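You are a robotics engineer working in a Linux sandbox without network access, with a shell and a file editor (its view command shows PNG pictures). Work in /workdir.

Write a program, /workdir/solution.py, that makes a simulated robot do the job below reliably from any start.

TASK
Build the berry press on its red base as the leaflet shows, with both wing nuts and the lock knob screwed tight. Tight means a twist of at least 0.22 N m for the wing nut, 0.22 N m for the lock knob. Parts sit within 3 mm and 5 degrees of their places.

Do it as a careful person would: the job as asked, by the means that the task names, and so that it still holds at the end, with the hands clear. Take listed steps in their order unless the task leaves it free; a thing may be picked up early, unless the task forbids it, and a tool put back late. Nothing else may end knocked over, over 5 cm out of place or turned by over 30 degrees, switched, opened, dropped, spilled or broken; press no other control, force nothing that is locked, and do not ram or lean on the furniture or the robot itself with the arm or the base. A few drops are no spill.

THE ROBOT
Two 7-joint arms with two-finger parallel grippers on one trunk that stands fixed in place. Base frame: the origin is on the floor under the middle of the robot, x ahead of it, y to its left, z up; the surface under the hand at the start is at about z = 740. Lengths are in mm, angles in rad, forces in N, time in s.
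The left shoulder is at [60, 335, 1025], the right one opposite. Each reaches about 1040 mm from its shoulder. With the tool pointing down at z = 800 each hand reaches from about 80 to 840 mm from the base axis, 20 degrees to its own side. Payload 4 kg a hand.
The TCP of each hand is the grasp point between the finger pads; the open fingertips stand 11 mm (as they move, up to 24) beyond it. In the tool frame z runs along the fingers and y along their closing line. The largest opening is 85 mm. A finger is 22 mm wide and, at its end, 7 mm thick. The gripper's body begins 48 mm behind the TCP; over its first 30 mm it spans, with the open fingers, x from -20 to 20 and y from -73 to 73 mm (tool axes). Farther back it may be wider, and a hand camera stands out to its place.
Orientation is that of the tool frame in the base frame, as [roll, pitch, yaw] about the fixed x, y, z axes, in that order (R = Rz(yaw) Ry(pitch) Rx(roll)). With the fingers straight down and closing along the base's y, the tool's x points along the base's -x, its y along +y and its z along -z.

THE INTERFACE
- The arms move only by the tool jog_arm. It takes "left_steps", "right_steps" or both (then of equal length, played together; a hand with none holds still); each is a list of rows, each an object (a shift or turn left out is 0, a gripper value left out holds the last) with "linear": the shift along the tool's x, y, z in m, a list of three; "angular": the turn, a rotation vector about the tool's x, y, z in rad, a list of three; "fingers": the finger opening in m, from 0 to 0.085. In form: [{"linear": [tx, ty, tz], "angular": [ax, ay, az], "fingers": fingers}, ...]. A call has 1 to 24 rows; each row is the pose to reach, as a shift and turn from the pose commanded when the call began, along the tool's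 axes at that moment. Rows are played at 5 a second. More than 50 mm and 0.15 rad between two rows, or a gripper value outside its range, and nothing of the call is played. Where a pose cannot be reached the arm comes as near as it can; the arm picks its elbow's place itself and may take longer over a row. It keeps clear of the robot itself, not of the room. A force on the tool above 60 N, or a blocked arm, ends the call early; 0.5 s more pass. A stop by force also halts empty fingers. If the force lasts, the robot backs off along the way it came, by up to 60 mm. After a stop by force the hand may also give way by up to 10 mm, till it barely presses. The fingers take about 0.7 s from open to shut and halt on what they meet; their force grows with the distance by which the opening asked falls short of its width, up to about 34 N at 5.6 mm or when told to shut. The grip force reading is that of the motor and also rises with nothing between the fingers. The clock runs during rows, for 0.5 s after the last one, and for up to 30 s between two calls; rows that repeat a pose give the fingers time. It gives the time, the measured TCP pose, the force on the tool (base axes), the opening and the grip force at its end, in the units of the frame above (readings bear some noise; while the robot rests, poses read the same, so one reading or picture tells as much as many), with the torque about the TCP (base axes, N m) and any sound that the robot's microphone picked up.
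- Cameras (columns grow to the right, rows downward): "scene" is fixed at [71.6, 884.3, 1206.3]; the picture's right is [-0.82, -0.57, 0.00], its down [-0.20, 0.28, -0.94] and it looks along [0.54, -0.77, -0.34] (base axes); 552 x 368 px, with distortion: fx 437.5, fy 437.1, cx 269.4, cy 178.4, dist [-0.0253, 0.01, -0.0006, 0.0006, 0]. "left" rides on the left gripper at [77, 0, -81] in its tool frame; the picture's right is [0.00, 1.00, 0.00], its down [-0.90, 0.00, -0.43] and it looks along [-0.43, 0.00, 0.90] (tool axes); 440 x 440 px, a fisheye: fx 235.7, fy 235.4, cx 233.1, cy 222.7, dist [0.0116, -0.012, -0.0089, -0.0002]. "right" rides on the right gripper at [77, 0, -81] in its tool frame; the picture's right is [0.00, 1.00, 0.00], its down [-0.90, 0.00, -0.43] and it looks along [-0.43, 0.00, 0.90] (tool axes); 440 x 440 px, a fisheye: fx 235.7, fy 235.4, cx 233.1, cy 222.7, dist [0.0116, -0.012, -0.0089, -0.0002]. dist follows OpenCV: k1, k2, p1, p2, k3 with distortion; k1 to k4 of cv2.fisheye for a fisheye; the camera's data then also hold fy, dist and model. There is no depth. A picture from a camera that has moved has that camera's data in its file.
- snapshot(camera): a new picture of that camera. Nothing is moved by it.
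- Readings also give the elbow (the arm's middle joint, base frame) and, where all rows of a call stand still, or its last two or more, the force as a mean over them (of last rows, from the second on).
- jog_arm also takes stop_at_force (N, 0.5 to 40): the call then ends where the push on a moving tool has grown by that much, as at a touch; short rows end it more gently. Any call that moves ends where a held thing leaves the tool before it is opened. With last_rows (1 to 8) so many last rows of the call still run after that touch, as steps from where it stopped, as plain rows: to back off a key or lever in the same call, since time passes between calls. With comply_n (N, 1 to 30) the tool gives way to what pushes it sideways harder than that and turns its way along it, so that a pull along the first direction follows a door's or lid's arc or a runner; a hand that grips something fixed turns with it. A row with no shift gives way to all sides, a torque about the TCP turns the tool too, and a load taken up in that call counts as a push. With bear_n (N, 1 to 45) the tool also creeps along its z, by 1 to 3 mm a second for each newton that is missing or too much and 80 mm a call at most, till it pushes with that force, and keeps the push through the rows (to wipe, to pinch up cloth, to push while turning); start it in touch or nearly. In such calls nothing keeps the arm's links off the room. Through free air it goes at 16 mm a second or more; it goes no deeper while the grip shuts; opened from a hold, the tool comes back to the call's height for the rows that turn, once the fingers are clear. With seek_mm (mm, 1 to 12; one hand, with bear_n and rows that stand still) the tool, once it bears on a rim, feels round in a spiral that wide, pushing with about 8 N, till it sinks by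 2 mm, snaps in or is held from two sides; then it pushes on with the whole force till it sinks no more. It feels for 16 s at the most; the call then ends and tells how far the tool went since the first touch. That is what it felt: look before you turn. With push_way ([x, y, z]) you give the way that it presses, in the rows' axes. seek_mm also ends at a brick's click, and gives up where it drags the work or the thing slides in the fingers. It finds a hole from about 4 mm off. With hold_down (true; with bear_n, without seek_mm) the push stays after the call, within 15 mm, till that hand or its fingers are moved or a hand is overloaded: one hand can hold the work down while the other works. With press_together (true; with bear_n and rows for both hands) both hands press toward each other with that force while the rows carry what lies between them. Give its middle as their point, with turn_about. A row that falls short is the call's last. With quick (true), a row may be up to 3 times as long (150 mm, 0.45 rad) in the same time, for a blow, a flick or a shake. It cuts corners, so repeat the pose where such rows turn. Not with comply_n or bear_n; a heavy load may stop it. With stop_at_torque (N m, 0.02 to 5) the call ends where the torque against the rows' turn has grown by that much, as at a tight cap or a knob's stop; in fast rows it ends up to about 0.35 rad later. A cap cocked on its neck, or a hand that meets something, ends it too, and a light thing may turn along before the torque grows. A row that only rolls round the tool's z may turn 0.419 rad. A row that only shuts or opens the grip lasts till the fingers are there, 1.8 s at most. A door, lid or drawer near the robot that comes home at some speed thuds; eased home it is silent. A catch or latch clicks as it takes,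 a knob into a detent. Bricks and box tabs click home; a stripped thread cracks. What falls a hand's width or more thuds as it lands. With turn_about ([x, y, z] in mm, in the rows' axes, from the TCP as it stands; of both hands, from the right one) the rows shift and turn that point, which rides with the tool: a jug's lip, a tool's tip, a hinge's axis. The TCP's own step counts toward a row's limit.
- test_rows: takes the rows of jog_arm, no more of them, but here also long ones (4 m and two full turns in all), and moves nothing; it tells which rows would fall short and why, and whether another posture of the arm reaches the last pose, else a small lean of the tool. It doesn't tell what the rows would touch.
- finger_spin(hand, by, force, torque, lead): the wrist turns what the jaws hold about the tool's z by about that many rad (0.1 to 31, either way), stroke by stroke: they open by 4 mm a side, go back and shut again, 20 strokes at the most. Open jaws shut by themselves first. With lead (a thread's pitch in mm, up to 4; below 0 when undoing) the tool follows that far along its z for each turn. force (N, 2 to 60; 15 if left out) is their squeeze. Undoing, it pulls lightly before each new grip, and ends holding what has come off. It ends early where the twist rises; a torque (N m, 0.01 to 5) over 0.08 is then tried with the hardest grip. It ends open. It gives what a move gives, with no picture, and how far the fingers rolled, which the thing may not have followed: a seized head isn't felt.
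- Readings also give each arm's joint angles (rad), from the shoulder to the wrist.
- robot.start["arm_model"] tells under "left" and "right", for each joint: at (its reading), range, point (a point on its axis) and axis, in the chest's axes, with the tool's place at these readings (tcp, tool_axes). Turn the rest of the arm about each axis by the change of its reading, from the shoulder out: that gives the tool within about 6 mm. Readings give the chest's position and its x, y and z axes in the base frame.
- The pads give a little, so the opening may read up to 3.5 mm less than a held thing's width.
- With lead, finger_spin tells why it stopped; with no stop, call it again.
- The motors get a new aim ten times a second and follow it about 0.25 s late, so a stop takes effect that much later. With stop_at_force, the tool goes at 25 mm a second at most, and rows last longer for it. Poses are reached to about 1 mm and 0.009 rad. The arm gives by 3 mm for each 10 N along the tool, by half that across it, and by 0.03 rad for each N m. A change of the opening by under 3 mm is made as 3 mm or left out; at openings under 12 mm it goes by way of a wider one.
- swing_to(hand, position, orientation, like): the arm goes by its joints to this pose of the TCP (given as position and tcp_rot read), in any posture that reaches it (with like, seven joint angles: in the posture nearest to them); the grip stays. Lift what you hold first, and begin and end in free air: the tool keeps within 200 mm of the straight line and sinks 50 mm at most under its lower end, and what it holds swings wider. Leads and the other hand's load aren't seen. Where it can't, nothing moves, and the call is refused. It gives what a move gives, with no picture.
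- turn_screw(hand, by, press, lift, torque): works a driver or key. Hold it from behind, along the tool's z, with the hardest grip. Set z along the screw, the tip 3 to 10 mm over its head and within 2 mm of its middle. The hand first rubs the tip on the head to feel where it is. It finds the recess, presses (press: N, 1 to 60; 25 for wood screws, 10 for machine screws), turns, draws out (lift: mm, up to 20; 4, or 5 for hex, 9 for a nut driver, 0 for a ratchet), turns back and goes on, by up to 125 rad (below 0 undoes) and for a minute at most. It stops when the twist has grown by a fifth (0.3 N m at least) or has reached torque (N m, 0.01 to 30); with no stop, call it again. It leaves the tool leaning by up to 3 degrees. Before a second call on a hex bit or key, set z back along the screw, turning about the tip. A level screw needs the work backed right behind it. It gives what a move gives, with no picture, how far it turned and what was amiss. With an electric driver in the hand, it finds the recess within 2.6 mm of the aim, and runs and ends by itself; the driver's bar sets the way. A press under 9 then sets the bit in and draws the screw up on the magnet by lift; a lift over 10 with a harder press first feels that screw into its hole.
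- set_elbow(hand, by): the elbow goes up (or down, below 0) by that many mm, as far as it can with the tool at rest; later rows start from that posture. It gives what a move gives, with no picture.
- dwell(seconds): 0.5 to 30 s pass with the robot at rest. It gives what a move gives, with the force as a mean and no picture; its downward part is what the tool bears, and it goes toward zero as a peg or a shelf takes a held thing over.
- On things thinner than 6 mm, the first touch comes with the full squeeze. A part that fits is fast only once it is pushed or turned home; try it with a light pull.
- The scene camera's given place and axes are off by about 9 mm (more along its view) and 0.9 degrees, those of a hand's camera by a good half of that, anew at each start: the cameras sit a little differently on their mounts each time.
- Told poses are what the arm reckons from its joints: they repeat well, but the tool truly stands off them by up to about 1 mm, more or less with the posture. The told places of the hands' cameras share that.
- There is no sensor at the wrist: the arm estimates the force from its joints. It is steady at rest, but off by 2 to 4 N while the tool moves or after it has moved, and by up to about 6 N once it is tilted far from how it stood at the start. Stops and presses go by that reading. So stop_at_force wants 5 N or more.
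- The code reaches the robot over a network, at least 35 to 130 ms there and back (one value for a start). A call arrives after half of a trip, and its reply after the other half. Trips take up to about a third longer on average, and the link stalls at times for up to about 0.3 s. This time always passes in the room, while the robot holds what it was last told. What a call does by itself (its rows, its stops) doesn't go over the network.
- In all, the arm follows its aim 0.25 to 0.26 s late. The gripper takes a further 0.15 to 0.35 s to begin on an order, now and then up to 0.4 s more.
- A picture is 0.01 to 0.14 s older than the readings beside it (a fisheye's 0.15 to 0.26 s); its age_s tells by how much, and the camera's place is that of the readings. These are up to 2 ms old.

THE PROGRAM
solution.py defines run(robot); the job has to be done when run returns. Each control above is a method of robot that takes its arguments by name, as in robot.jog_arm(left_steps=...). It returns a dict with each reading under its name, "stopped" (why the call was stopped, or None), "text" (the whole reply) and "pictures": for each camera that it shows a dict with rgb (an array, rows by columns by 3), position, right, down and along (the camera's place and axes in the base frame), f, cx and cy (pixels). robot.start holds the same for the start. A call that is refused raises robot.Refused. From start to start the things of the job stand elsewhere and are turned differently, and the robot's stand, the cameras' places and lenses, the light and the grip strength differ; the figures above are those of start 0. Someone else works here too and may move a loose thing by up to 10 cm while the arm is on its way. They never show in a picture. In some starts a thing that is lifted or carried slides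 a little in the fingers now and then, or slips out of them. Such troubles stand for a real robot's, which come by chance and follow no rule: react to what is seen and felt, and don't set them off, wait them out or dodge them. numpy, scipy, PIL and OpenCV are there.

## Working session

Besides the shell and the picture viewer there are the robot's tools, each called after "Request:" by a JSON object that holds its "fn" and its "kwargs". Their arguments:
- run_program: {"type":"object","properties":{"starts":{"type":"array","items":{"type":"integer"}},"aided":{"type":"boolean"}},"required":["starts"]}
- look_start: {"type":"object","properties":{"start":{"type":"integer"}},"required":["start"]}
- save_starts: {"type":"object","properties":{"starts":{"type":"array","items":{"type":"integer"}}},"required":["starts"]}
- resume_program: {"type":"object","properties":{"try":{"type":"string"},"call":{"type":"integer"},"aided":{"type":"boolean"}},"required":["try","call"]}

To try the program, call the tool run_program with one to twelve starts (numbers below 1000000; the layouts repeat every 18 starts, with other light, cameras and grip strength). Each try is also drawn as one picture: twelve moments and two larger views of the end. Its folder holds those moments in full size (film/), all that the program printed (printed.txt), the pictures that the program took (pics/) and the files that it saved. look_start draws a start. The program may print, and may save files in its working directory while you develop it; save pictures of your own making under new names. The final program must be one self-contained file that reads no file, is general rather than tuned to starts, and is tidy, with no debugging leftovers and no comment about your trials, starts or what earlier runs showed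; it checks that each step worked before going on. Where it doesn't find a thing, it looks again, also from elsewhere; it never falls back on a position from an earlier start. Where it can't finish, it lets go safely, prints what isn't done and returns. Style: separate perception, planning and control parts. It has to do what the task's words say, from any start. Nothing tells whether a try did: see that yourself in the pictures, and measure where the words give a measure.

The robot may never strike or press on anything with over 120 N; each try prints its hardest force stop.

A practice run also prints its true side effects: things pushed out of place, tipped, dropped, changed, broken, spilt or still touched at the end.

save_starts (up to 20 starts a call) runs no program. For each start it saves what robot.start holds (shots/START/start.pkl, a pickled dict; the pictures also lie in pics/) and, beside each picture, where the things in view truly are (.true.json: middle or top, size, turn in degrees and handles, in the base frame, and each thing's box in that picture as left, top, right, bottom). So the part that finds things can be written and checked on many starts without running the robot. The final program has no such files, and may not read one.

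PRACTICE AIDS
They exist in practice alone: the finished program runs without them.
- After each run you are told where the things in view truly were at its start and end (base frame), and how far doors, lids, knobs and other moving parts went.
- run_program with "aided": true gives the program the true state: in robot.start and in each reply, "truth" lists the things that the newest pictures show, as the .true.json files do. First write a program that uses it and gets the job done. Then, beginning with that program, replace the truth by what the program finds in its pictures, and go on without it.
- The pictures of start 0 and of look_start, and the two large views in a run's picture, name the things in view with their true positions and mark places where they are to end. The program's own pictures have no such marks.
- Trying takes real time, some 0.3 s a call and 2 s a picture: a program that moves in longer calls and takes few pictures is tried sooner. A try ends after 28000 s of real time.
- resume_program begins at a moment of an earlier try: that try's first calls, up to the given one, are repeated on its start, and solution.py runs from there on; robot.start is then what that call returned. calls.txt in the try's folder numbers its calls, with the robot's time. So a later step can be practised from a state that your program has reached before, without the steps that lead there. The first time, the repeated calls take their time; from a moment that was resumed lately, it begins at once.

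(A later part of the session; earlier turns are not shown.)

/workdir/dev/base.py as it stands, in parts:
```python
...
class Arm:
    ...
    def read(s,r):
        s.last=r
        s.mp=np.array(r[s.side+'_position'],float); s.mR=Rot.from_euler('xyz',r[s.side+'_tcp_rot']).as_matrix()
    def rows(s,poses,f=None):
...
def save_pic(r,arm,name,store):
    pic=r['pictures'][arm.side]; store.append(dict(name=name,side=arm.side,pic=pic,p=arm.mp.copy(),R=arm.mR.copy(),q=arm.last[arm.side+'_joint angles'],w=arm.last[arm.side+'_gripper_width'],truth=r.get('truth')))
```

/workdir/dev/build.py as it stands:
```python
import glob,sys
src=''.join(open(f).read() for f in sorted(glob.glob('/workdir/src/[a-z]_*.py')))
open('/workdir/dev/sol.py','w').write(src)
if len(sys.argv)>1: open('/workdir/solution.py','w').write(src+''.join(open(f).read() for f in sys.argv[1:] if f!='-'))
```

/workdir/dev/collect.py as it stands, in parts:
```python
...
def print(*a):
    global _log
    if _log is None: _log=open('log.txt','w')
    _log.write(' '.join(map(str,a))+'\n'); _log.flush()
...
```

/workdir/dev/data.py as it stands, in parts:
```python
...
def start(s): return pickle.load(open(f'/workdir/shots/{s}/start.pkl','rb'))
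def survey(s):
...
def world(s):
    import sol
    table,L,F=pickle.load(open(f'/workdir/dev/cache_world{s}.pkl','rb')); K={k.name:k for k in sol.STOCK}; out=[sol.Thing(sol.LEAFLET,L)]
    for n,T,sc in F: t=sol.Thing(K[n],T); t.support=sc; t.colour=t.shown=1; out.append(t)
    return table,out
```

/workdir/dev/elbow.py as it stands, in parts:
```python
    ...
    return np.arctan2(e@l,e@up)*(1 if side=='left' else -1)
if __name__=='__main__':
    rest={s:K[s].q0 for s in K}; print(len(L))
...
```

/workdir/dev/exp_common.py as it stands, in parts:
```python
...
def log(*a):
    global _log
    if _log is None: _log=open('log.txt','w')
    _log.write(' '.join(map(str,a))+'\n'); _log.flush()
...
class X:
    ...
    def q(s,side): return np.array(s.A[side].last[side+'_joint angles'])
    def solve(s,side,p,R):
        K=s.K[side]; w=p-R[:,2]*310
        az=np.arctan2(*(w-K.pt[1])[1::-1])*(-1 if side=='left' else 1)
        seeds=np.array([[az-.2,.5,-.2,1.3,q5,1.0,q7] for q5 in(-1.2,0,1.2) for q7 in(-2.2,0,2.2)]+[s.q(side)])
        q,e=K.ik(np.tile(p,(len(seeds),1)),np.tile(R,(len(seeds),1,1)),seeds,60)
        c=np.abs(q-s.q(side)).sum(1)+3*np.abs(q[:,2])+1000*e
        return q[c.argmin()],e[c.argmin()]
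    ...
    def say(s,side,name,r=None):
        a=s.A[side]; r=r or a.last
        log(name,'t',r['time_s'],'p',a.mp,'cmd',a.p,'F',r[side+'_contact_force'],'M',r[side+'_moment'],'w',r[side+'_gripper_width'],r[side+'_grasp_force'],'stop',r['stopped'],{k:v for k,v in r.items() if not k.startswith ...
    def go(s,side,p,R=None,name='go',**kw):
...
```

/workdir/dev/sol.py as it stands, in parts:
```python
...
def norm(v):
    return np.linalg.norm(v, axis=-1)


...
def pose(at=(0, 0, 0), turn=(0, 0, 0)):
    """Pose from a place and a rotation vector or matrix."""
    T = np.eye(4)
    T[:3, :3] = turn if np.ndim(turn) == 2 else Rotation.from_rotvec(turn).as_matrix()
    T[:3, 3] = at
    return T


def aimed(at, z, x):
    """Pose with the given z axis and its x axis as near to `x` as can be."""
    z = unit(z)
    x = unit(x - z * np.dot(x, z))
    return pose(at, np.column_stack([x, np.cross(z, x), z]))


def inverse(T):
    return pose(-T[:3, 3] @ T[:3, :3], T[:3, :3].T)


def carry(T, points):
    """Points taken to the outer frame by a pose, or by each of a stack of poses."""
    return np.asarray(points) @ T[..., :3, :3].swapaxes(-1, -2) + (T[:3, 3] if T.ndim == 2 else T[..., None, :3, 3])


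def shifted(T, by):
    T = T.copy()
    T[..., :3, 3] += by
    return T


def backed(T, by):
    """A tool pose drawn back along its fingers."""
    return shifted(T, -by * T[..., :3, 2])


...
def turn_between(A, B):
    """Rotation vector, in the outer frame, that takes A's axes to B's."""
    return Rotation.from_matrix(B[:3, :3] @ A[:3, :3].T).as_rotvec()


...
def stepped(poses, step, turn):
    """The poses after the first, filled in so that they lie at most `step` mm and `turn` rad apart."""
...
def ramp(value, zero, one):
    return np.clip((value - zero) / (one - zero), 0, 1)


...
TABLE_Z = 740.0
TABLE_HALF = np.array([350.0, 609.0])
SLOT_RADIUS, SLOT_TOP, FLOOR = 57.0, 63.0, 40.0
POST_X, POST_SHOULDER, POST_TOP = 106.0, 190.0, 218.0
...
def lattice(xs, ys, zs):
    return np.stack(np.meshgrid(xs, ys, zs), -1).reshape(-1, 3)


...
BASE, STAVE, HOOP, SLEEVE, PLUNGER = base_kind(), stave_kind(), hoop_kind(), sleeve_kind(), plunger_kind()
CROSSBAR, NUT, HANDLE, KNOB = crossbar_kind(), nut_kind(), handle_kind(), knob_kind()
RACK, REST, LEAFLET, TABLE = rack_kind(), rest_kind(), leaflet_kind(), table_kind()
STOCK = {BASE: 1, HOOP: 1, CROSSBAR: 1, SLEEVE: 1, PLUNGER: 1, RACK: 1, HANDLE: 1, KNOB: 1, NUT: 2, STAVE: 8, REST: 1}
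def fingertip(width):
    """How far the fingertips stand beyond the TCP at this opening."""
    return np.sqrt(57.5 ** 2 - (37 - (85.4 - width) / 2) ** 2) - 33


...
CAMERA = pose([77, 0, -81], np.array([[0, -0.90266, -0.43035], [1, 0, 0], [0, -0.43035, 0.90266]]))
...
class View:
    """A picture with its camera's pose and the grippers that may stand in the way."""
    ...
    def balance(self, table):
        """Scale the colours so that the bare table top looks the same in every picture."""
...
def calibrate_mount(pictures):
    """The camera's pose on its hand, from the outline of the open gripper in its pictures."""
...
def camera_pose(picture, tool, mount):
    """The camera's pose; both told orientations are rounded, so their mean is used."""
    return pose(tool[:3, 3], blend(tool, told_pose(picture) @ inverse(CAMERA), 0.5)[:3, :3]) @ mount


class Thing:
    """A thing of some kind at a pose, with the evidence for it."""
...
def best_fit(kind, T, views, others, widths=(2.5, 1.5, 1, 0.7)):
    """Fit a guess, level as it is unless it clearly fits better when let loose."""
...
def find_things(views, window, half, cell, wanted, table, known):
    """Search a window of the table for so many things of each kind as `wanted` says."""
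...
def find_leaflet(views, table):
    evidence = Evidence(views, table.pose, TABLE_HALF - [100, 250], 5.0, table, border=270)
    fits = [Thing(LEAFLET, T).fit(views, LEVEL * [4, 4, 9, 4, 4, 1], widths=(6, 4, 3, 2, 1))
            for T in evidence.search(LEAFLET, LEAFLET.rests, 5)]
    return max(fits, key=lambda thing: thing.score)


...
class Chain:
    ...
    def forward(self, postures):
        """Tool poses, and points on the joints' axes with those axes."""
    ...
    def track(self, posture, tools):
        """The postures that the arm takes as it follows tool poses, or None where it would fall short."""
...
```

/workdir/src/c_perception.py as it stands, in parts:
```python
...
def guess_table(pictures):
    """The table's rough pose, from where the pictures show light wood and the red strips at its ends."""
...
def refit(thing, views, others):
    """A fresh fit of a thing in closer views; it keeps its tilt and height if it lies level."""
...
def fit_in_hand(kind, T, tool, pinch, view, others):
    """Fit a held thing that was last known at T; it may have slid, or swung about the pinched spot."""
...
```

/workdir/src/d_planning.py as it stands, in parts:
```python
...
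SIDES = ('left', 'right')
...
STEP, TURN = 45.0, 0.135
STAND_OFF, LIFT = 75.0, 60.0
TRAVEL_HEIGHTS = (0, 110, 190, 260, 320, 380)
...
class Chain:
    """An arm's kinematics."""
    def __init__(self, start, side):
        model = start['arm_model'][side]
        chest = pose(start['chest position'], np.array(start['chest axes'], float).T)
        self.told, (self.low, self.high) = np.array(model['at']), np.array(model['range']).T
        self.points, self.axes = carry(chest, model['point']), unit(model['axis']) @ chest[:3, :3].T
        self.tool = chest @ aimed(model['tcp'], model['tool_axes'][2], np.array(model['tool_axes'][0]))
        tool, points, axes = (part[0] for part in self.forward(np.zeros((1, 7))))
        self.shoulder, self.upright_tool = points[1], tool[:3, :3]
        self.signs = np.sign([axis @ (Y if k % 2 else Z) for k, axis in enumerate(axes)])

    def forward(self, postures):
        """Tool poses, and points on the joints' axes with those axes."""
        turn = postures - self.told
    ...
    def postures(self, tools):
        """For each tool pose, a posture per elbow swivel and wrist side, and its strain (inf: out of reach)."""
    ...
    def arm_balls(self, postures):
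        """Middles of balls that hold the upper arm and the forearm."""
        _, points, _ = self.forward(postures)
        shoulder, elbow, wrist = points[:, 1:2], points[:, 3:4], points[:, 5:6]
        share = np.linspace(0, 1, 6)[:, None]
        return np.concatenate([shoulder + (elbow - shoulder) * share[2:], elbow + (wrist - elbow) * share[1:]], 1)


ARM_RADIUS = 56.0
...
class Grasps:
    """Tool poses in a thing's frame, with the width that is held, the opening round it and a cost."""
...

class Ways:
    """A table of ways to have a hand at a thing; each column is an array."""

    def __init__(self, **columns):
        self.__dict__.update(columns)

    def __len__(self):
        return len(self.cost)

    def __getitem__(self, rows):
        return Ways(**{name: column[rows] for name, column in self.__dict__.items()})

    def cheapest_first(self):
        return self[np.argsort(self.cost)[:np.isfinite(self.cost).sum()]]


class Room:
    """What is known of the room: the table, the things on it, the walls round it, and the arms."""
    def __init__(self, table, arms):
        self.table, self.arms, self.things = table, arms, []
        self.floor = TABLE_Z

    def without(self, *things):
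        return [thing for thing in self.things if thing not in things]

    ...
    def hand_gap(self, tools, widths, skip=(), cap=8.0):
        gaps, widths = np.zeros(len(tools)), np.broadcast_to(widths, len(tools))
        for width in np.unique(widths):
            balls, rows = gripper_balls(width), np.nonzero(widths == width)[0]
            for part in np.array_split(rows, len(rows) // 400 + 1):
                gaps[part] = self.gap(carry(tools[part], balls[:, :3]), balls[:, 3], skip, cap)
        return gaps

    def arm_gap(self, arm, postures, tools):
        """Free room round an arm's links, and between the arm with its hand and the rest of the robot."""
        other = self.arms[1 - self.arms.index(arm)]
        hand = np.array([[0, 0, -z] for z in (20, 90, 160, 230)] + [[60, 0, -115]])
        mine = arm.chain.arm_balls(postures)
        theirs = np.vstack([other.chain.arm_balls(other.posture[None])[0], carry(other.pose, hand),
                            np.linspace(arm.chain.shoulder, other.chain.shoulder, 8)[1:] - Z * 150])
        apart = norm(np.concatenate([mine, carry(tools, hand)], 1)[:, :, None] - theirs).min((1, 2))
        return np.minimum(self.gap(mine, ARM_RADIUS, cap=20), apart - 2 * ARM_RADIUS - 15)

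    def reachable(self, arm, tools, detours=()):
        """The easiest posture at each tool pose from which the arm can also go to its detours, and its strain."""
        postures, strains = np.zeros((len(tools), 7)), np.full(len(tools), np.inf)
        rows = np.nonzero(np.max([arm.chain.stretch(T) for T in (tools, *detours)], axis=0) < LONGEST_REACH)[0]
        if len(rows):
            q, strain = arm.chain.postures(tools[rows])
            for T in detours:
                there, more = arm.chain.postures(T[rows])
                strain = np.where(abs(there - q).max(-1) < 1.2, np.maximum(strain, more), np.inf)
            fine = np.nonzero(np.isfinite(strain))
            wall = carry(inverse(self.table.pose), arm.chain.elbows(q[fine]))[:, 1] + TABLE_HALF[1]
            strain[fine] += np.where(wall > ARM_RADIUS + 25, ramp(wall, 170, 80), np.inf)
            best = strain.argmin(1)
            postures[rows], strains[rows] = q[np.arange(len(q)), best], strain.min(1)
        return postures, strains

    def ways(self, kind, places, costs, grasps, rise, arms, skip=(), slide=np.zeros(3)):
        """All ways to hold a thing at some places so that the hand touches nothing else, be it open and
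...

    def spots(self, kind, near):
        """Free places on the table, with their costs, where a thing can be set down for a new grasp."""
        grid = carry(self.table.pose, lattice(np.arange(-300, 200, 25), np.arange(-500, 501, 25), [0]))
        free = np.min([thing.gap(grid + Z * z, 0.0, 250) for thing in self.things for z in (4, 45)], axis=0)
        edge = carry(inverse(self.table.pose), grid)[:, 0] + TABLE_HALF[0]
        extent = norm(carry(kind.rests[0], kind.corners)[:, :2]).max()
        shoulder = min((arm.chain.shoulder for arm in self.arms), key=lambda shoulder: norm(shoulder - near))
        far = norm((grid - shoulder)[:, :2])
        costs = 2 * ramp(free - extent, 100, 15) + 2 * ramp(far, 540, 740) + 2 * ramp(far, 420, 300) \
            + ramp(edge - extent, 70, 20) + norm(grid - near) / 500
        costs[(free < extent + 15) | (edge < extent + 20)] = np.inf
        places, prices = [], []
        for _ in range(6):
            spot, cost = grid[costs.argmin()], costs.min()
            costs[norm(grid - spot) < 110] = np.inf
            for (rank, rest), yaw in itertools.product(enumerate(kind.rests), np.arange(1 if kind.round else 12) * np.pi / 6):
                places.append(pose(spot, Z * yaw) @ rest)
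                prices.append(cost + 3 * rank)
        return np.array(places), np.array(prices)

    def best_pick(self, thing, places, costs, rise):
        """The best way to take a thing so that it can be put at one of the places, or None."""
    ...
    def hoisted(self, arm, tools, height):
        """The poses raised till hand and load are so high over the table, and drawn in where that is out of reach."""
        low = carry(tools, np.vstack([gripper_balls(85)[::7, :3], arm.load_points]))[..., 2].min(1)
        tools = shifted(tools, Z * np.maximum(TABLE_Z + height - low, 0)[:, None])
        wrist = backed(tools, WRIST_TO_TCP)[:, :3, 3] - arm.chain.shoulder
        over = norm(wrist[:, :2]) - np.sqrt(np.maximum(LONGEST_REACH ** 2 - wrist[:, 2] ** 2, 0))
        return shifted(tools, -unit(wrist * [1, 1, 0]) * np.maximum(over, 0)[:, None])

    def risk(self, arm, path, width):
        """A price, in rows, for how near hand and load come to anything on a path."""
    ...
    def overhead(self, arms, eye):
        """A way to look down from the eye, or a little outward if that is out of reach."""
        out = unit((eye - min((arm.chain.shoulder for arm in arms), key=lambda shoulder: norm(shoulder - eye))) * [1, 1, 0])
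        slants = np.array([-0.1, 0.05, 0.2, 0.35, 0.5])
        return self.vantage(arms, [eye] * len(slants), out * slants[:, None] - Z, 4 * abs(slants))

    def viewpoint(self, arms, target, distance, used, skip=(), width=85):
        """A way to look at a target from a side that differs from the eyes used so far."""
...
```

```bash
cd /workdir && cat > src/e_control.py <<'E'


# ======================================================================================
# Control: the arms, their travel through the room, and looking around
# ======================================================================================

class Mishap(Exception):
    """A step went wrong; it can be tried again."""


class Load:
    """A thing in a hand: its pose in the tool frame, the width that is held and the opening that frees it."""

    def __init__(self, kind, held, width, opening):
        self.kind, self.held, self.width, self.opening = kind, held, width, opening

    @property
    def grasp(self):
        return Grasps([inverse(self.held)], [self.width], [self.opening], [0.0])


class Arm:
    """One arm: its readings, the pose last commanded (`aim`), and what it holds."""

    def __init__(self, robot, side):
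        self.robot, self.side, self.chain = robot, side, Chain(robot.start, side)
        self.mount, self.gain = CAMERA, np.ones(3)
        self.load, self.parked = None, False
        self.read(robot.start)
        self.aim = self.pose

    def read(self, reply):
        def reading(name):
            return np.array(reply[f'{self.side}_{name}'], float)

        self.pose = pose(reading('position'), Rotation.from_euler('xyz', reading('tcp_rot')).as_matrix())
        self.posture, self.width = reading('joint angles'), float(reading('gripper_width'))
        self.force, self.moment = reading('contact_force'), reading('moment')
        self.stopped = reply.get('stopped')

    @property
    def load_points(self):
        if not self.load:
            return np.zeros((0, 3))
        skin = self.load.kind.skin
        return carry(self.load.held, skin[::len(skin) // 200 + 1])

    @property
    def carried(self):
        return Thing(self.load.kind, self.pose @ self.load.held)

    def play(self, path, fingers=None, **options):
        """Jog through the poses; tells whether that ran to its end."""
        for first in range(0, len(path), 24):
            part = path[first:first + 24]
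            rows = [{'linear': (T[:3, 3] / 1000).tolist(), 'angular': turn_between(np.eye(4), T).tolist()}
                    for T in inverse(self.aim) @ np.array(part)]
            for row in rows if fingers is not None else ():
                row['fingers'] = float(min(fingers, 85)) / 1000
            self.read(self.robot.jog_arm(**{f'{self.side}_steps': rows}, **options))
            astray = self.stopped or 'bear_n' in options or norm((self.pose - part[-1])[:3, 3]) > 15
            self.aim = self.pose if astray else part[-1]
            if self.stopped:
                return False
        return True

    def go(self, goal, step=STEP, **options):
        return self.play(stepped([self.aim, goal], step, TURN), **options)

    def grip(self, width):
        for _ in range(3):
            before = self.width
            self.play([self.aim] * 3, width)
            if abs(self.width - width) < 2 or abs(self.width - before) < 1:
                break

    def swing(self, goal, posture):
        angles = Rotation.from_matrix(goal[:3, :3]).as_euler('xyz')
        try:
            self.read(self.robot.swing_to(hand=self.side, position=goal[:3, 3].tolist(), orientation=angles.tolist(),
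                                          like=posture.tolist()))
        except self.robot.Refused as refusal:
            raise Mishap(f'the arm cannot swing there ({refusal})') from None
        self.aim = self.pose if self.stopped else goal
        return not self.stopped

    def rest(self, seconds=0.5):
        self.read(self.robot.dwell(seconds=seconds))

    def picture(self):
        self.rest()
        return self.robot.snapshot(camera=self.side)['pictures'][self.side]

    def view_of(self, picture, tool, width):
        view = View(picture, camera_pose(picture, tool, self.mount), [(round(width), tool)])
        view.gain = self.gain
        return view

    def look(self):
        return self.view_of(self.picture(), self.pose, self.width)


class Crew:
    """Both arms; one works while the other is parked."""

    def __init__(self, robot):
        self.arms = [Arm(robot, side) for side in SIDES]
        self.room = Room(guess_table(robot.start['pictures'].values()), self.arms)

    def travel(self, arm, goal, posture, onward=(), fingers=None):
        for other in self.arms:
            if other is not arm:
                self.park(other)
        arm.parked = False
        self.follow(arm, goal, posture, onward, fingers)

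    def follow(self, arm, goal, posture, onward=(), fingers=None):
        route = self.room.route(arm, goal, posture, onward, round(max(arm.width, fingers or 0)))
        if route is None:
            self.room.failures.append(onward[0] if len(onward) else goal)
            raise Mishap('no free route')
        before, swings, after = route
        if not (arm.play(before, fingers) and all(arm.swing(*stop) for stop in swings) and arm.play(after, fingers)):
            self.room.failures.append(goal)
            raise Mishap(f'halted on the way ({arm.stopped})')
        if norm((arm.pose - goal)[:3, 3]) > 10:
            self.room.failures.append(onward[0] if len(onward) else goal)
            raise Mishap('the arm fell short')
        if fingers is not None and abs(arm.width - fingers) > 2:
            arm.grip(fingers)

    def park(self, arm):
        if not arm.parked:
            home = aimed(arm.chain.shoulder + [270, 0, 60], -Z, X)
            self.follow(arm, home, self.room.reachable(arm, home[None])[0][0])
            arm.parked = True


class Lookout:
    """Takes the hands' cameras where they are needed and keeps the room's things up to date."""

    STATIONS = [(-190, 450), (60, 450), (60, 225), (-190, 225), (-190, 0), (60, 0),
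                (60, -225), (-190, -225), (-190, -430), (60, -430)]

    def __init__(self, crew):
        self.crew, self.room, self.arms = crew, crew.room, crew.arms
        self.fixed = []

    @property
    def missing(self):
        present = [thing.kind for thing in self.room.things] + [arm.load.kind for arm in self.arms if arm.load]
        return {kind: count - present.count(kind) for kind, count in STOCK.items() if count > present.count(kind)}

    def visit(self, way):
        """Go to a vantage and take a picture there; nothing if that fails."""
        if way is None:
            return []
        try:
            self.crew.travel(way.arm, way.tool, way.posture, fingers=85)
        except Mishap:
            return []
        return [(way.arm, way.arm.picture(), way.arm.pose)]

    def tour(self, stations):
        """Pictures from over the stations; each arm takes those that are nearer to it."""
        eyes = carry(self.room.table.pose, stations)
        nearest = np.argmin([norm(eyes - arm.chain.shoulder) for arm in self.arms], axis=0)
        shots = []
        for k, arm in enumerate(self.arms):
            for eye in eyes[nearest == k]:
                shots += self.visit(self.room.overhead([arm], eye))
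        return shots

    def views_of(self, shots):
        views = [arm.view_of(picture, tool, 85) for arm, picture, tool in shots]
        for view in views:
            view.balance(self.room.table.pose)
        return views

    def first_survey(self):
        """Find the cameras' places on the hands, the table, and all that is on it."""
        room = self.room
        room.floor = TABLE_Z + 235
        shots = self.tour([(*station, 365) for station in self.STATIONS])
        for arm in self.arms[::-1]:
            middle = np.clip(carry(inverse(room.table.pose), arm.chain.shoulder + 450 * X)[:2], [-200, -300], [-100, 300])
            for shift in lattice([-50, 50], [0, -110, 110], [380]):
                if sum(shot[0] is arm for shot in shots) < 7:
                    shots += self.visit(room.overhead([arm], carry(room.table.pose, np.r_[middle, 0] + shift)))
            arm.mount = calibrate_mount([picture for owner, picture, _ in shots if owner is arm])
        room.floor = TABLE_Z
        room.table.fit(self.views_of(shots), [20, 20, 0.01, 1e-4, 1e-4, 0.05], widths=(8, 6, 4, 3, 2, 1))
        views = self.views_of(shots)
        for arm in self.arms:
            arm.gain = np.median([view.gain for view, shot in zip(views, shots) if shot[0] is arm], axis=0)
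        room.things = [find_leaflet(views, room.table)]
        self.search_table(views)

    def search_table(self, views):
        self.search(views, self.room.table.pose @ pose([-70, 0, 0]), TABLE_HALF + [-45, 25], 3.0)

    def search(self, views, window, half, cell):
        """Check the loose things in a window against new views, then look there for what is missing."""
        room = self.room
        for thing in room.without(*self.fixed):
            if thing.kind in PARTS and (abs(carry(inverse(window), thing.middle)[:2]) < half).all():
                fresh = best_fit(thing.kind, thing.pose, views, room.without(thing))
                room.things = room.without(thing) + [fresh] * int(fresh.score > 0.42)
        room.things += find_things(views, window, half, cell, self.missing, room.table, room.things)

    def around(self, target, distance, count):
        """Views of a spot from several sides."""
        shots, eyes = [], []
        for _ in range(count):
            way = self.room.viewpoint(self.arms, target, distance, eyes)
            eyes += [way.eye] if way else []
            shots += self.visit(way)
        return self.views_of(shots)

    def search_near(self, spot):
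        spot = np.r_[spot[:2], TABLE_Z]
        views = self.around(spot, 320, 3)
        if views:
            self.search(views, pose(spot), np.array([150, 150]), 2.0)

    def search_everywhere(self, kind):
        """Look for a missing thing: all over the table, then closely round the things that may hide it."""
        self.search_table(self.views_of(self.tour([(x + 30, y - 20, 380) for x, y in self.STATIONS])))
        for hider in [thing for thing in self.room.things if thing.kind in (BASE, RACK, CROSSBAR, SLEEVE, HOOP)]:
            if kind in self.missing:
                self.search_near(hider.middle)
E
cat > src/f_job.py <<'E'


# ======================================================================================
# The job
# ======================================================================================

class Stuck(Exception):
    """The job cannot go on."""


class Job:
    """Builds the press part by part, checking each before it goes on."""

    def __init__(self, robot):
        self.crew = Crew(robot)
        self.room, self.arms = self.crew.room, self.crew.arms
        self.lookout = Lookout(self.crew)
        self.fitted = self.lookout.fixed
        self.lost_at = None

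    def the(self, kind):
        return next((thing for thing in self.room.things if thing.kind is kind), None)

    def free_seats(self, kind):
        """The free seats for a kind of part, and a cost that has the far ones filled first."""
        seats = seats_of(kind, self.the(SEATS[kind].on))
        taken = [thing.pose[:3, 3] for thing in self.fitted if thing.kind is kind]
        seats = np.array([seat for seat in seats if all(norm(seat[:2, 3] - at[:2]) > 20 for at in taken)])
        return seats, (norm(seats[:, :2, 3]).max() - norm(seats[:, :2, 3])) / 200

    def choose(self, kind):
        """The best pick of a part of this kind: straight to a seat if that can be done, else to a free spot."""
        loose = [thing for thing in self.room.without(*self.fitted) if thing.kind is kind]
        loose.sort(key=lambda thing: -carry(thing.pose, kind.corners)[:, 2].max())
        seats, costs = self.free_seats(kind)
        for places, costs, rise in (SEATS[kind].places(seats, costs), (*self.room.spots(kind, seats[0, :3, 3]), LIFT)):
            picks = []
            for thing in loose:
                pick = self.room.best_pick(thing, places, costs, rise)
                if pick is not None and pick.cost < 3 + min(costs):
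                    return pick
                picks += [pick] * (pick is not None)
            if picks:
                return min(picks, key=lambda pick: pick.cost)
        return None

    def confirm(self, arm, thing):
        """Fit a thing anew from where the hand is; tells how it has to be moved to match."""
        fresh = refit(thing, [arm.look()], self.room.without(thing))
        if fresh.score < 0.4:
            self.room.things.remove(thing)
            self.lost_at = thing.middle
            raise Mishap(f'the {thing.kind.name} is not where it was')
        change = fresh.pose @ inverse(thing.pose)
        thing.pose, thing.views = fresh.pose, fresh.views
        return change

    def fetch(self, pick):
        """Take a thing up and see how it lies in the hand."""
        arm, thing, room = pick.arm, pick.thing, self.room
        self.crew.travel(arm, backed(pick.tool, STAND_OFF), pick.posture,
                         [pick.tool, shifted(pick.tool, pick.slide), shifted(pick.tool, pick.slide + LIFT * Z)], pick.opening)
        tool = self.confirm(arm, thing) @ pick.tool
        if room.hand_gap(np.array([tool, tool]), [pick.width, pick.opening], [thing]).min() < 0:
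            raise Mishap(f'the {thing.kind.name} needs another grasp')
        arm.go(backed(tool, 45))
        arm.go(backed(tool, 8), stop_at_force=12) and arm.go(tool, 3, stop_at_force=12)
        room.things.remove(thing)
        self.lost_at = thing.middle
        if norm((arm.pose - tool)[:3, 3]) < 3.5:
            arm.grip(0)
        if abs(arm.width - pick.width) > 3.5:
            room.failures.append(pick.tool)
            arm.grip(pick.opening)
            raise Mishap(f'the grasp of the {thing.kind.name} failed')
        arm.load = Load(thing.kind, inverse(pick.tool) @ pick.body, pick.width, pick.opening)
        free = shifted(arm.aim, pick.slide + 3 * Z)
        path = [*stepped([arm.aim, shifted(arm.aim, 3 * Z), free, shifted(free, 12 * Z)], 5, TURN)]
        if not (arm.play(path, stop_at_force=25) and arm.go(shifted(free, LIFT * Z), 25)):
            room.failures.append(pick.tool)
            raise Mishap(f'the {thing.kind.name} did not come up')
        self.check_load(arm, arm.look())
        self.lost_at = None

    def check_load(self, arm, view):
        """Measure how the held thing lies in the hand."""
        load = arm.load
        if arm.width < 0.5 * load.width:
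            raise Mishap(f'the {load.kind.name} has slipped out')
        pinch = carry(arm.pose, Z * (fingertip(load.width) - 7))
        thing = fit_in_hand(load.kind, arm.carried.pose, arm.pose, pinch, view, self.room.things)
        if thing.score > 0.3:
            load.held = inverse(arm.pose) @ thing.pose

    def release(self, arm):
        """Let go, and draw the hand back; gives the thing as it was left."""
        thing, opening = arm.carried, arm.load.opening
        arm.load = None
        arm.grip(opening)
        self.room.things.append(thing)
        arm.go(backed(arm.aim, 24), 8, stop_at_force=15)
        arm.go(backed(arm.aim, STAND_OFF - 24))
        return thing

    def set_down(self, arm):
        """Put the held thing on a free spot of the table."""
        load = arm.load
        near = self.free_seats(load.kind)[0][0, :3, 3]
        ways = self.room.ways(load.kind, *self.room.spots(load.kind, near), load.grasp, LIFT, [arm])
        if not len(ways):
            ways = self.room.ways(load.kind, *self.room.spots(load.kind, near, lift=5), load.grasp, LIFT, [arm])
        if not len(ways):
            raise Stuck(f'no place for the {load.kind.name}')
        way = ways[0]
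        self.crew.travel(arm, shifted(way.tool, 25 * Z), way.posture, [way.tool, backed(way.tool, STAND_OFF)])
        self.check_load(arm, arm.look())
        tool = way.body @ inverse(load.held)
        arm.go(shifted(tool, 8 * Z), 15, stop_at_force=9) and arm.go(shifted(tool, -0.5 * Z), 1.5, stop_at_force=6)
        thing = self.release(arm)
        thing.pose = shifted(way.body, Z * (TABLE_Z - carry(way.body, load.kind.corners)[:, 2].min()))
        self.confirm(arm, thing)

    def measure_press(self, arm, view, kind):
        """Fit anew the part of the press that the held thing goes on."""
        carrier = self.the(SEATS[kind].on)
        others = self.room.without(carrier) + [arm.carried]
        fresh = Thing(carrier.kind, carrier.pose).fit([view], [2, 2, 0.05, 0.001, 0.001, 0.01], others, CLOSE_WIDTHS[1:])
        if fresh.score > 0.3:
            change = fresh.pose @ inverse(carrier.pose)
            for thing in [self.the(BASE), *self.fitted]:
                thing.pose = change @ thing.pose

    def deliver(self, arm):
        """Bring the held part to a seat and put it in; tells whether there was a way to."""
        load, kind = arm.load, arm.load.kind
        seat, carrier = SEATS[kind], self.the(SEATS[kind].on)
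        places, costs, rise = seat.places(*self.free_seats(kind))
        ways = self.room.ways(kind, places, costs, load.grasp, rise, [arm])
        if not len(ways):
            return False
        way = ways[0]
        release = way.body[2, 3] - carrier.pose[2, 3] - seat.height
        home = inverse(carrier.pose) @ shifted(way.body, -Z * release)

        def tool_at(height):
            return shifted(carrier.pose @ home, Z * height) @ inverse(load.held)

        def height():
            return (arm.carried.pose - carrier.pose @ home)[2, 3]

        self.crew.travel(arm, tool_at(seat.entry + HOVER), way.posture, [way.tool, backed(way.tool, STAND_OFF)])
        for _ in range(3):
            view = arm.look()
            self.check_load(arm, view)
            self.measure_press(arm, view, kind)
            arm.go(tool_at(seat.entry + 7), 8)
            if arm.go(tool_at(seat.entry - 6), 2, stop_at_force=9):
                arm.go(tool_at(release), 4, stop_at_force=9)
            if height() > release + 2.5 and arm.width > 0.5 * load.width:
                arm.play([arm.aim] * 3, bear_n=8, seek_mm=4, push_way=(-Z @ arm.aim[:3, :3]).tolist())
            if height() < release + 2.5:
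                break
            arm.go(shifted(arm.aim, Z * (seat.entry + HOVER - height())), 10)
        else:
            self.room.failures.append(way.tool)
            raise Mishap(f'the {kind.name} does not go in')
        thing = self.release(arm)
        thing.pose = carrier.pose @ home
        self.check_seated(arm, thing)
        return True

    def check_seated(self, arm, thing):
        view = arm.look()
        fresh = Thing(thing.kind, thing.pose).fit([view], [1.5, 1.5, 3, 0.02, 0.02, 0.03], self.room.without(thing), CLOSE_WIDTHS)
        self.fitted.append(thing)
        return fresh

    def recover(self):
        """Bring the hands into free air after a mishap, and look for what was lost."""
        for arm in self.arms:
            if arm.load and arm.width < 0.5 * arm.load.width:
                self.lost_at, arm.load = arm.carried.middle, None
            if not arm.parked and not arm.load and self.lost_at is not None and norm(arm.pose[:3, 3] - self.lost_at) < 90:
                arm.go(backed(arm.aim, 50), 15, stop_at_force=20)
        if self.lost_at is not None and not any(arm.load for arm in self.arms):
            self.lookout.search_near(self.lost_at)
            self.lost_at = None

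    def fit(self, kind):
        """Fit one more part of this kind."""
        for _ in range(ATTEMPTS):
            try:
                arm = next((arm for arm in self.arms if arm.load), None)
                if arm is None:
                    pick = self.choose(kind)
                    if pick is None:
                        self.lookout.search_everywhere(kind)
                        continue
                    self.fetch(pick)
                    arm = pick.arm
                if self.deliver(arm):
                    return
                self.set_down(arm)
            except Mishap as mishap:
                print(mishap)
                self.recover()
        raise Stuck(f'a {kind.name} could not be fitted')

    def build(self):
        self.lookout.first_survey()
        if self.the(BASE) is None:
            self.lookout.search_everywhere(BASE)
        if self.the(BASE) is None:
            raise Stuck('the base was not found')
        for kind in PARTS:
            for _ in range(STOCK[kind]):
                self.fit(kind)


def run(robot):
    cv2.setNumThreads(1)
    job = Job(robot)
    try:
        job.build()
    except Stuck as reason:
        print(reason)
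E
python3 - <<'E'
p='/workdir/src/d_planning.py'; s=open(p).read()
s=s.replace('''class Ways:
''','''class Seat:
    """Where a part goes: `on` what, how high over that thing's origin, how far above this it first
    meets the press (`entry`), and how far above it the hand may let go (the first is best)."""

    def __init__(self, on, height, entry, releases):
        self.on, self.height, self.entry, self.releases = on, height, entry, releases

    def places(self, seats, costs):
        """The poses in which to let go over these seats, their costs, and the rise from there to the hover."""
        places = np.concatenate([shifted(seats, Z * release) for release in self.releases])
        return places, np.concatenate([costs + k for k in range(len(self.releases))]), self.entry + HOVER - self.releases[0]


SEATS = {STAVE: Seat(BASE, 97.5, 23, (13, 15.5)), HOOP: Seat(BASE, 136, 19, (7, 10)), SLEEVE: Seat(BASE, 40, 119, (5, 9)),
         PLUNGER: Seat(BASE, 40, 125, (1,)), CROSSBAR: Seat(BASE, 174, 28, (1,)), NUT: Seat(BASE, 205, 13, (10,)),
         HANDLE: Seat(CROSSBAR, 70, 29, (1,)), KNOB: Seat(CROSSBAR, 88.5, 10.5, (8,))}
PARTS = list(SEATS)


def seats_of(kind, carrier):
    if kind is STAVE:
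        spots = [pose(turn=Z * k * np.pi / 4) @ pose(X * SLOT_RADIUS) for k in range(8)]
    elif kind is NUT:
        spots = [pose(X * x, Z * k * np.pi / 8) for x in (POST_X, -POST_X) for k in range(8)]
    else:
        spots = [np.eye(4)]
    return shifted(carrier.pose @ np.array(spots), Z * SEATS[kind].height)


class Ways:
''')
s=s.replace("STAND_OFF, LIFT = 75.0, 60.0","STAND_OFF, LIFT, HOVER = 75.0, 60.0, 14.0\nATTEMPTS = 10")
s=s.replace('''    def __getitem__(self, rows):
        return Ways(''','''    def __bool__(self):
        return np.size(self.cost) > 0

    def __getitem__(self, rows):
        return Ways(''')
s=s.replace('''        self.floor = TABLE_Z

''','''        self.floor, self.failures = TABLE_Z, []

''')
s=s.replace('''            best = strain.argmin(1)
            postures[rows], strains[rows] = q[np.arange(len(q)), best], strain.min(1)
''','''            best = strain.argmin(1)
            postures[rows], strains[rows] = q[np.arange(len(q)), best], strain.min(1)
        for failure in self.failures:
            strains += 3 * ramp(norm(tools[:, :3, 3] - failure[:3, 3]), 40, 15) * ramp(norm(norm((tools - failure)[:, :3, :3])), 0.7, 0.2)
''')
s=s.replace("def spots(self, kind, near):","def spots(self, kind, near, lift=0):").replace("places.append(pose(spot, Z * yaw) @ rest)","places.append(pose(spot + Z * lift, Z * yaw) @ rest)")
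open(p,'w').write(s)
E
python3 dev/build.py; cd dev; cat > t10.py <<'E'
from data import *
from sol import *
for s in (0,1,10,16,7):
    table,V=survey(s); t=time.time(); g=guess_table(start(s)['pictures'].values()); print(s,round(time.time()-t,1),(g.pose-table)[:3,3],turn_between(g.pose,table))
    print(np.array([v.gain for v in V if v.side=='left']).T)
E
python3 t10.py
```

```text
0 0.7 [8. 0. 0.] [0.   0.   0.01]
[[0.92 0.98 0.97 1.01 1.06 1.02 1.02 0.98 0.99]
 [0.87 0.91 0.91 0.96 1.03 0.96 0.95 0.92 0.94]
 [0.79 0.84 0.85 0.91 0.96 0.88 0.87 0.85 0.87]]
1 1.2 [0. 0. 0.] [0. 0. 0.]
[[0.91 0.96 0.95 1.05 0.99 1.05 0.98 0.98 0.99]
 [0.87 0.92 0.91 1.03 0.97 1.01 0.94 0.94 0.96]
 [0.92 0.98 0.98 1.12 1.05 1.09 1.   1.01 1.03]]
10 1.0 [8. 8. 0.] [0. 0. 0.]
[[0.76]
 [0.72]
 [0.68]]
16 0.7 [8. 0. 0.] [0. 0. 0.]
[[1.01 0.99 1.   1.05 1.   1.02 1.17 1.06 0.98 1.02 1.08 0.99 1.04]
 [0.96 0.96 0.97 1.03 1.   1.03 1.19 1.06 0.96 0.99 1.06 0.96 1.03]
 [0.99 0.99 1.   1.06 1.05 1.09 1.28 1.11 0.98 1.   1.1  0.98 1.07]]
7 0.9 [0. 0. 0.] [0.   0.   0.01]
[[0.78 0.95 0.96 1.07 1.12 1.03 0.95 1.04 1.08]
 [0.75 0.96 0.99 1.08 1.15 1.03 0.94 1.06 1.09]
 [0.71 0.96 0.98 1.08 1.15 1.02 0.93 1.06 1.09]]
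```

```bash
cd /workdir/dev && cat > dry.py <<'E'
from data import *
import sol,os
from sol import *
cv2.setNumThreads(1)
VERB=os.environ.get('V')
class Fake:
    class Refused(Exception): pass
    def __init__(s,st):
        s.start=st; s.ch={k:Chain(st,k) for k in SIDES}; s.q={k:s.ch[k].told.copy() for k in SIDES}; s.T={k:s.ch[k].forward(s.q[k][None])[0][0] for k in SIDES}; s.w={k:85 for k in SIDES}; s.t=0; s.hold=0; s.swings=0; s.short=0
    def reply(s):
        r={'stopped':None}
        for k in SIDES:
            r[k+'_position']=s.T[k][:3,3]; r[k+'_tcp_rot']=Rotation.from_matrix(s.T[k][:3,:3]).as_euler('xyz'); r[k+'_joint angles']=s.q[k]; r[k+'_gripper_width']=s.w[k]; r[k+'_contact_force']=r[k+'_moment']=[0,0,0]
        return r
    def jog_arm(s,left_steps=None,right_steps=None,**kw):
        k='left' if left_steps else 'right'; rows=left_steps or right_steps
        P=[s.T[k]]+[s.T[k]@pose(np.array(r['linear'])*1000,r['angular']) for r in rows]
        for a,b in zip(P,P[1:]): assert norm((a-b)[:3,3])<50 and norm(turn_between(a,b))<.42
        Q=s.ch[k].track(s.q[k],P)
        if Q is None: s.short+=1; print('   SHORT',P[-1][:3,3],s.q[k])
        else: s.q[k]=Q[-1]; s.T[k]=P[-1]
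        if 'fingers' in rows[-1]: s.w[k]=rows[-1]['fingers']*1000 or s.hold
        s.t+=.6+sum(max(.2,norm((a-b)[:3,3])/25*('stop_at_force' in kw)) for a,b in zip(P,P[1:])); return s.reply()
    def swing_to(s,hand,position,orientation,like):
        T=pose(position,Rotation.from_euler('xyz',orientation).as_matrix()); c=s.ch[hand]; q=np.array(like)
        for _ in range(8):
            F,p,a=(x[0] for x in c.forward(q[None])); J=np.hstack([np.cross(a,F[:3,3]-p)/1000,a]).T; q=q+J.T@np.linalg.solve(J@J.T+1e-4*np.eye(6),np.r_[(T-F)[:3,3]/1000,turn_between(F,T)])
        s.t+=1+abs(q-s.q[hand]).max()/.35; s.q[hand]=q; s.T[hand]=T; s.swings+=1; return s.reply()
    def dwell(s,seconds): s.t+=seconds; return s.reply()
    def snapshot(s,camera): return {'pictures':{camera:None}}
Arm.look=lambda s:None
Job.confirm=lambda *a:np.eye(4)
Job.check_load=Job.measure_press=lambda *a:None
Job.check_seated=lambda s,arm,t:s.fitted.append(t)
Lookout.search=Lookout.views_of=lambda *a:[]
def tilt(T): return round(np.degrees(np.arccos(np.clip(-T[2,2],-1,1))))
of=Job.fetch
def fetch(s,p):
    p.arm.robot.hold=p.width; s.log.append(f'{p.thing.kind.name[-5:]}:{p.arm.side[0]}{tilt(p.tool)}/w{p.width:.0f}/c{p.cost:.1f}'+(f'/slide{norm(p.slide):.0f}' if p.slide.any() else '')); of(s,p)
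Job.fetch=fetch
orl=Job.release
def rel(s,arm):
    s.log[-1]+=f'>{tilt(arm.pose)}'+('T' if arm.carried.pose[2,3]<775 or arm.load.kind is STAVE and norm((arm.carried.pose-s.the(BASE).pose)[:2,3])>70 else ''); return orl(s,arm)
Job.release=rel
def go(n):
    t0=time.process_time(); R=Fake(start(n)); J=Job(R); J.log=[]; table,W=world(n)
    J.room.floor=TABLE_Z+235; shots=J.lookout.tour([(*x,365) for x in J.lookout.STATIONS]); J.room.floor=TABLE_Z; ts=R.t
    J.room.table.pose=table; J.room.things=W
    try:
        for kind in PARTS:
            for _ in range(sum(t.kind is kind for t in W)): J.fit(kind)
    except Stuck as e: J.log.append('STUCK '+str(e))
    print(n,'shots',len(shots),f'survey {ts:.0f}s total {R.t:.0f}s cpu {time.process_time()-t0:.0f} swings',R.swings,'short',R.short,' '.join(J.log),flush=True)
if __name__=='__main__':
    for n in map(int,sys.argv[1:]): go(n)
E
cat all.sh; timeout 500 python3 dry.py 0
```

```text
#!/bin/bash
# run a per-layout script on all surveys in two processes
export OMP_NUM_THREADS=1 OPENBLAS_NUM_THREADS=1; cd /workdir/dev; python3 build.py
python3 $1 0 1 2 3 5 6 7 8 > /tmp/a 2>&1 & python3 $1 9 10 11 12 14 15 16 17 >/tmp/b 2>&1; wait; cat /tmp/a /tmp/b
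no free route
no free route
no free route
no free route
no free route
no free route
no free route
no free route
no free route
no free route
0 shots 10 survey 36s total 83s cpu 7 swings 0 short 0 stave:l0/w36/c0.9>0 stave:l6/w36/c0.9 STUCK a stave could not be fitted
```

```bash
cd /workdir/dev && cat > t11.py <<'E'
from dry import *
orr=Room.route
def route(s,arm,goal,posture,onward,width):
    r=orr(s,arm,goal,posture,onward,width)
    if r is None:
        print('NOROUTE',arm.side,arm.pose[:3,3],goal[:3,3],arm.posture,posture)
        on=stepped([goal,*onward],STEP,TURN) if len(onward) else []
        arc=arm.chain.arc(arm.posture,posture,arm.pose,goal)
        for h in TRAVEL_HEIGHTS:
            p=stepped([arm.pose,*s.hoisted(arm,arc,h),goal],STEP,TURN); T=np.array([arm.pose,*p,*on]); Q=arm.chain.track(arm.posture,T)
            print(h,len(p),s.risk(arm,p,width),None if Q is None else s.arm_gap(arm,Q,T).min())
            if h in(0,260): print(s.hand_gap(T,width,cap=30).round(), s.gap(carry(T,arm.load_points),0.,cap=30).round() if arm.load else '')
        raise SystemExit
    return r
Room.route=route
for n in map(int,sys.argv[1:]): go(n)
E
python3 t11.py 0
```

```text
NOROUTE left [693.62 425.11 831.72] [553.02  10.14 912.  ] [ 0.07  1.05  0.71  0.99 -0.73  1.33 -2.13] [ 1.07  1.14 -0.    2.01 -1.1  -1.57 -0.  ]
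0 23 inf -79.85494646625274
[ 30.  26.   6.  -3. -15.  -7.  -5.  -4.  -6.   3.  -1. -25. -47. -41. -27. -38. -40. -20. -12. -11. -10.  -0.  19.  30.  30.  30.  30.] [ 30.  24.   4. -11.  -6.  -3.  -0.  -0.   2.   5.  -5.  -6.  -6.  -0.  -0.  -0.  -3.  -4.  -8.  -4.  -2.  -3.   3.  14.  -6.   8.  24.]
110 25 inf -95.68015095438943
190 29 1.6814688521861876 -98.02297318726667
260 32 1.6814688521861876 -98.80146496245969
[30. 30. 30. 30. 30. 30. 30. 30. 30. 30. 30. 30. 30. 30. 30. 30. 30. 30. 30. 30. 30. 30. 30. 30. 30. 30. 30. 30. 30. 30. 30. 30. 30. 30. 30. 30.] [30. 30. 30. 30. 30. 30. 30. 30. 30. 30. 30. 30. 30. 30. 30. 30. 30. 30. 30. 30. 30. 30. 30. 30. 30. 30. 30. 30. 30. 30. 30. 30. 14. -6.  8. 24.]
320 34 1.6814688521861876 -99.0381616401431
380 37 1.6814688521861876 None
```

```bash
cd /workdir && python3 - <<'E'
p='/workdir/src/d_planning.py'; s=open(p).read()
s=s.replace('''    def arm_gap(self, arm, postures, tools):
        """Free room round an arm's links, and between the arm with its hand and the rest of the robot."""
        other = self.arms[1 - self.arms.index(arm)]
''','''    def arm_gap(self, arm, postures, tools, parked=False):
        """Free room round an arm's links, and between the arm with its hand and the rest of the robot,
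        the other arm being where it is, or else parked."""
        other = self.arms[1 - self.arms.index(arm)]
        posture, tool = (other.chain.home_posture, other.chain.home) if parked else (other.posture, other.pose)
''')
s=s.replace("other.chain.arm_balls(other.posture[None])[0], carry(other.pose, hand),","other.chain.arm_balls(posture[None])[0], carry(tool, hand),")
s=s.replace("cap=20), apart - 2 * ARM_RADIUS - 15)","cap=60), apart - 2 * ARM_RADIUS - 15)")
s=s.replace('''        self.signs = np.sign([axis @ (Y if k % 2 else Z) for k, axis in enumerate(axes)])
''','''        self.signs = np.sign([axis @ (Y if k % 2 else Z) for k, axis in enumerate(axes)])
        self.home = aimed(self.shoulder + [240, 0, 60], -Z, X)
        self.home_posture = self.postures(self.home[None])[0][0, 0]
''')
s=s.replace('''            postures[rows], strains[rows] = q[np.arange(len(q)), best], strain.min(1)
''','''            postures[rows], strains[rows] = q[np.arange(len(q)), best], strain.min(1)
        rows = np.nonzero(np.isfinite(strains))[0]
        if len(rows):
            gap = self.arm_gap(arm, postures[rows], tools[rows], parked=True)
            strains[rows] += np.where(gap > 20, 2 * ramp(gap, 60, 20), np.inf)
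''')
open(p,'w').write(s)
p='/workdir/src/e_control.py'; s=open(p).read()
s=s.replace('''            home = aimed(arm.chain.shoulder + [270, 0, 60], -Z, X)
            self.follow(arm, home, self.room.reachable(arm, home[None])[0][0])
''','''            self.follow(arm, arm.chain.home, arm.chain.home_posture)
''')
open(p,'w').write(s)
E
dev/all.sh dry.py 2>&1 | uniq -c | cut -c1-420
```

```text
     10 no free route
      1 0 shots 10 survey 36s total 84s cpu 6 swings 0 short 0 stave:l0/w36/c0.9>0 stave:l6/w36/c0.9 STUCK a stave could not be fitted
     10 no free route
      1 1 shots 9 survey 33s total 74s cpu 6 swings 0 short 0 stave:l11/w36/c1.1>80 stave:l4/w36/c1.1 STUCK a stave could not be fitted
     11 no free route
      1 2 shots 10 survey 36s total 151s cpu 12 swings 6 short 0 stave:l1/w36/c0.7>90 stave:l0/w36/c0.5>90 stave:l0/w36/c1.0>90 stave:l10/w36/c2.4 stave:l0/w36/c2.7 stave:l10/w36/c2.0 stave:l10/w36/c2.1 STUCK a stave could not be fitted
     10 no free route
      1 3 shots 10 survey 34s total 186s cpu 12 swings 8 short 0 stave:l5/w36/c1.2>90 stave:l0/w36/c0.5>90 stave:l10/w36/c1.5>80 stave:r10/w36/c1.5>80 stave:r1/w36/c4.5/slide40 STUCK a stave could not be fitted
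     10 no free route
      1 5 shots 10 survey 35s total 107s cpu 7 swings 0 short 0 stave:l8/w36/c1.1>80 stave:r15/w36/c2.1>75 stave:r10/w36/c2.8 STUCK a stave could not be fitted
     10 no free route
      1 6 shots 10 survey 33s total 161s cpu 9 swings 12 short 0 stave:r50/w36/c0.4>50 stave:r27/w36/c0.7>80 stave:l3/w36/c1.4>80 stave:l10/w36/c1.8 STUCK a stave could not be fitted
     11 no free route
      1 7 shots 10 survey 44s total 163s cpu 9 swings 9 short 0 stave:l11/w36/c2.1>80 stave:l10/w12/c1.0>80 stave:l14/w36/c1.7>90 stave:l10/w36/c1.9 STUCK a stave could not be fitted
     10 no free route
      1 8 shots 9 survey 34s total 129s cpu 8 swings 2 short 0 stave:r90/w36/c0.3>90 stave:r90/w36/c0.8>90 stave:l3/w36/c1.3>90 stave:l9/w36/c1.5 STUCK a stave could not be fitted
     10 no free route
      1 9 shots 10 survey 36s total 140s cpu 8 swings 3 short 0 stave:l20/w36/c0.7>20 stave:l10/w36/c1.1>90 stave:l0/w36/c0.9>90 stave:l10/w36/c1.9 stave:l10/w36/c1.9 STUCK a stave could not be fitted
      1 10 shots 9 survey 33s total 300s cpu 22 swings 0 short 0 stave:r40/w12/c0.8>40 stave:r14/w36/c2.0>90 stave:r0/w36/c0.8>90 stave:r6/w36/c4.0>0T stave:r0/w36/c2.7>0T stave:r0/w36/c2.7>0T stave:r0/w36/c2.7>0T stave:r0/w36/c2.7>0T stave:r0/w36/c2.7>0T stave:r0/w36/c2.7>0T stave:r0/w36/c2.7>0T stave:r0/w36/c2.7>0T stave:r0/w36/c2.7>0T STUCK a stave could not be fitted
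     12 no free route
      1 11 shots 10 survey 33s total 146s cpu 9 swings 6 short 0 stave:l25/w36/c0.7>40 stave:l17/w36/c1.0 stave:l17/w36/c1.0 stave:l0/w36/c1.0>90 stave:l0/w36/c0.8>90 stave:l10/w36/c2.1 STUCK a stave could not be fitted
     10 no free route
      1 12 shots 10 survey 36s total 122s cpu 7 swings 5 short 0 stave:l10/w36/c1.4>90 stave:l25/w36/c1.3>60 stave:l10/w36/c2.6 STUCK a stave could not be fitted
     10 no free route
      1 14 shots 10 survey 34s total 59s cpu 6 swings 3 short 0 stave:l0/w36/c1.6 stave:l0/w36/c2.1 STUCK a stave could not be fitted
     10 no free route
      1 15 shots 9 survey 32s total 71s cpu 6 swings 0 short 0 stave:l20/w12/c1.3>20 stave:l0/w36/c1.1 STUCK a stave could not be fitted
     10 no free route
      1 16 shots 9 survey 30s total 105s cpu 6 swings 2 short 0 stave:l0/w36/c0.6>90 stave:l0/w36/c1.3>90 stave:l0/w36/c4.0 STUCK a stave could not be fitted
     10 no free route
      1 17 shots 10 survey 33s total 152s cpu 9 swings 6 short 0 stave:r10/w36/c0.3>80 stave:l8/w36/c1.1>90 stave:r10/w36/c1.7>80 stave:l10/w36/c4.9 STUCK a stave could not be fitted
```

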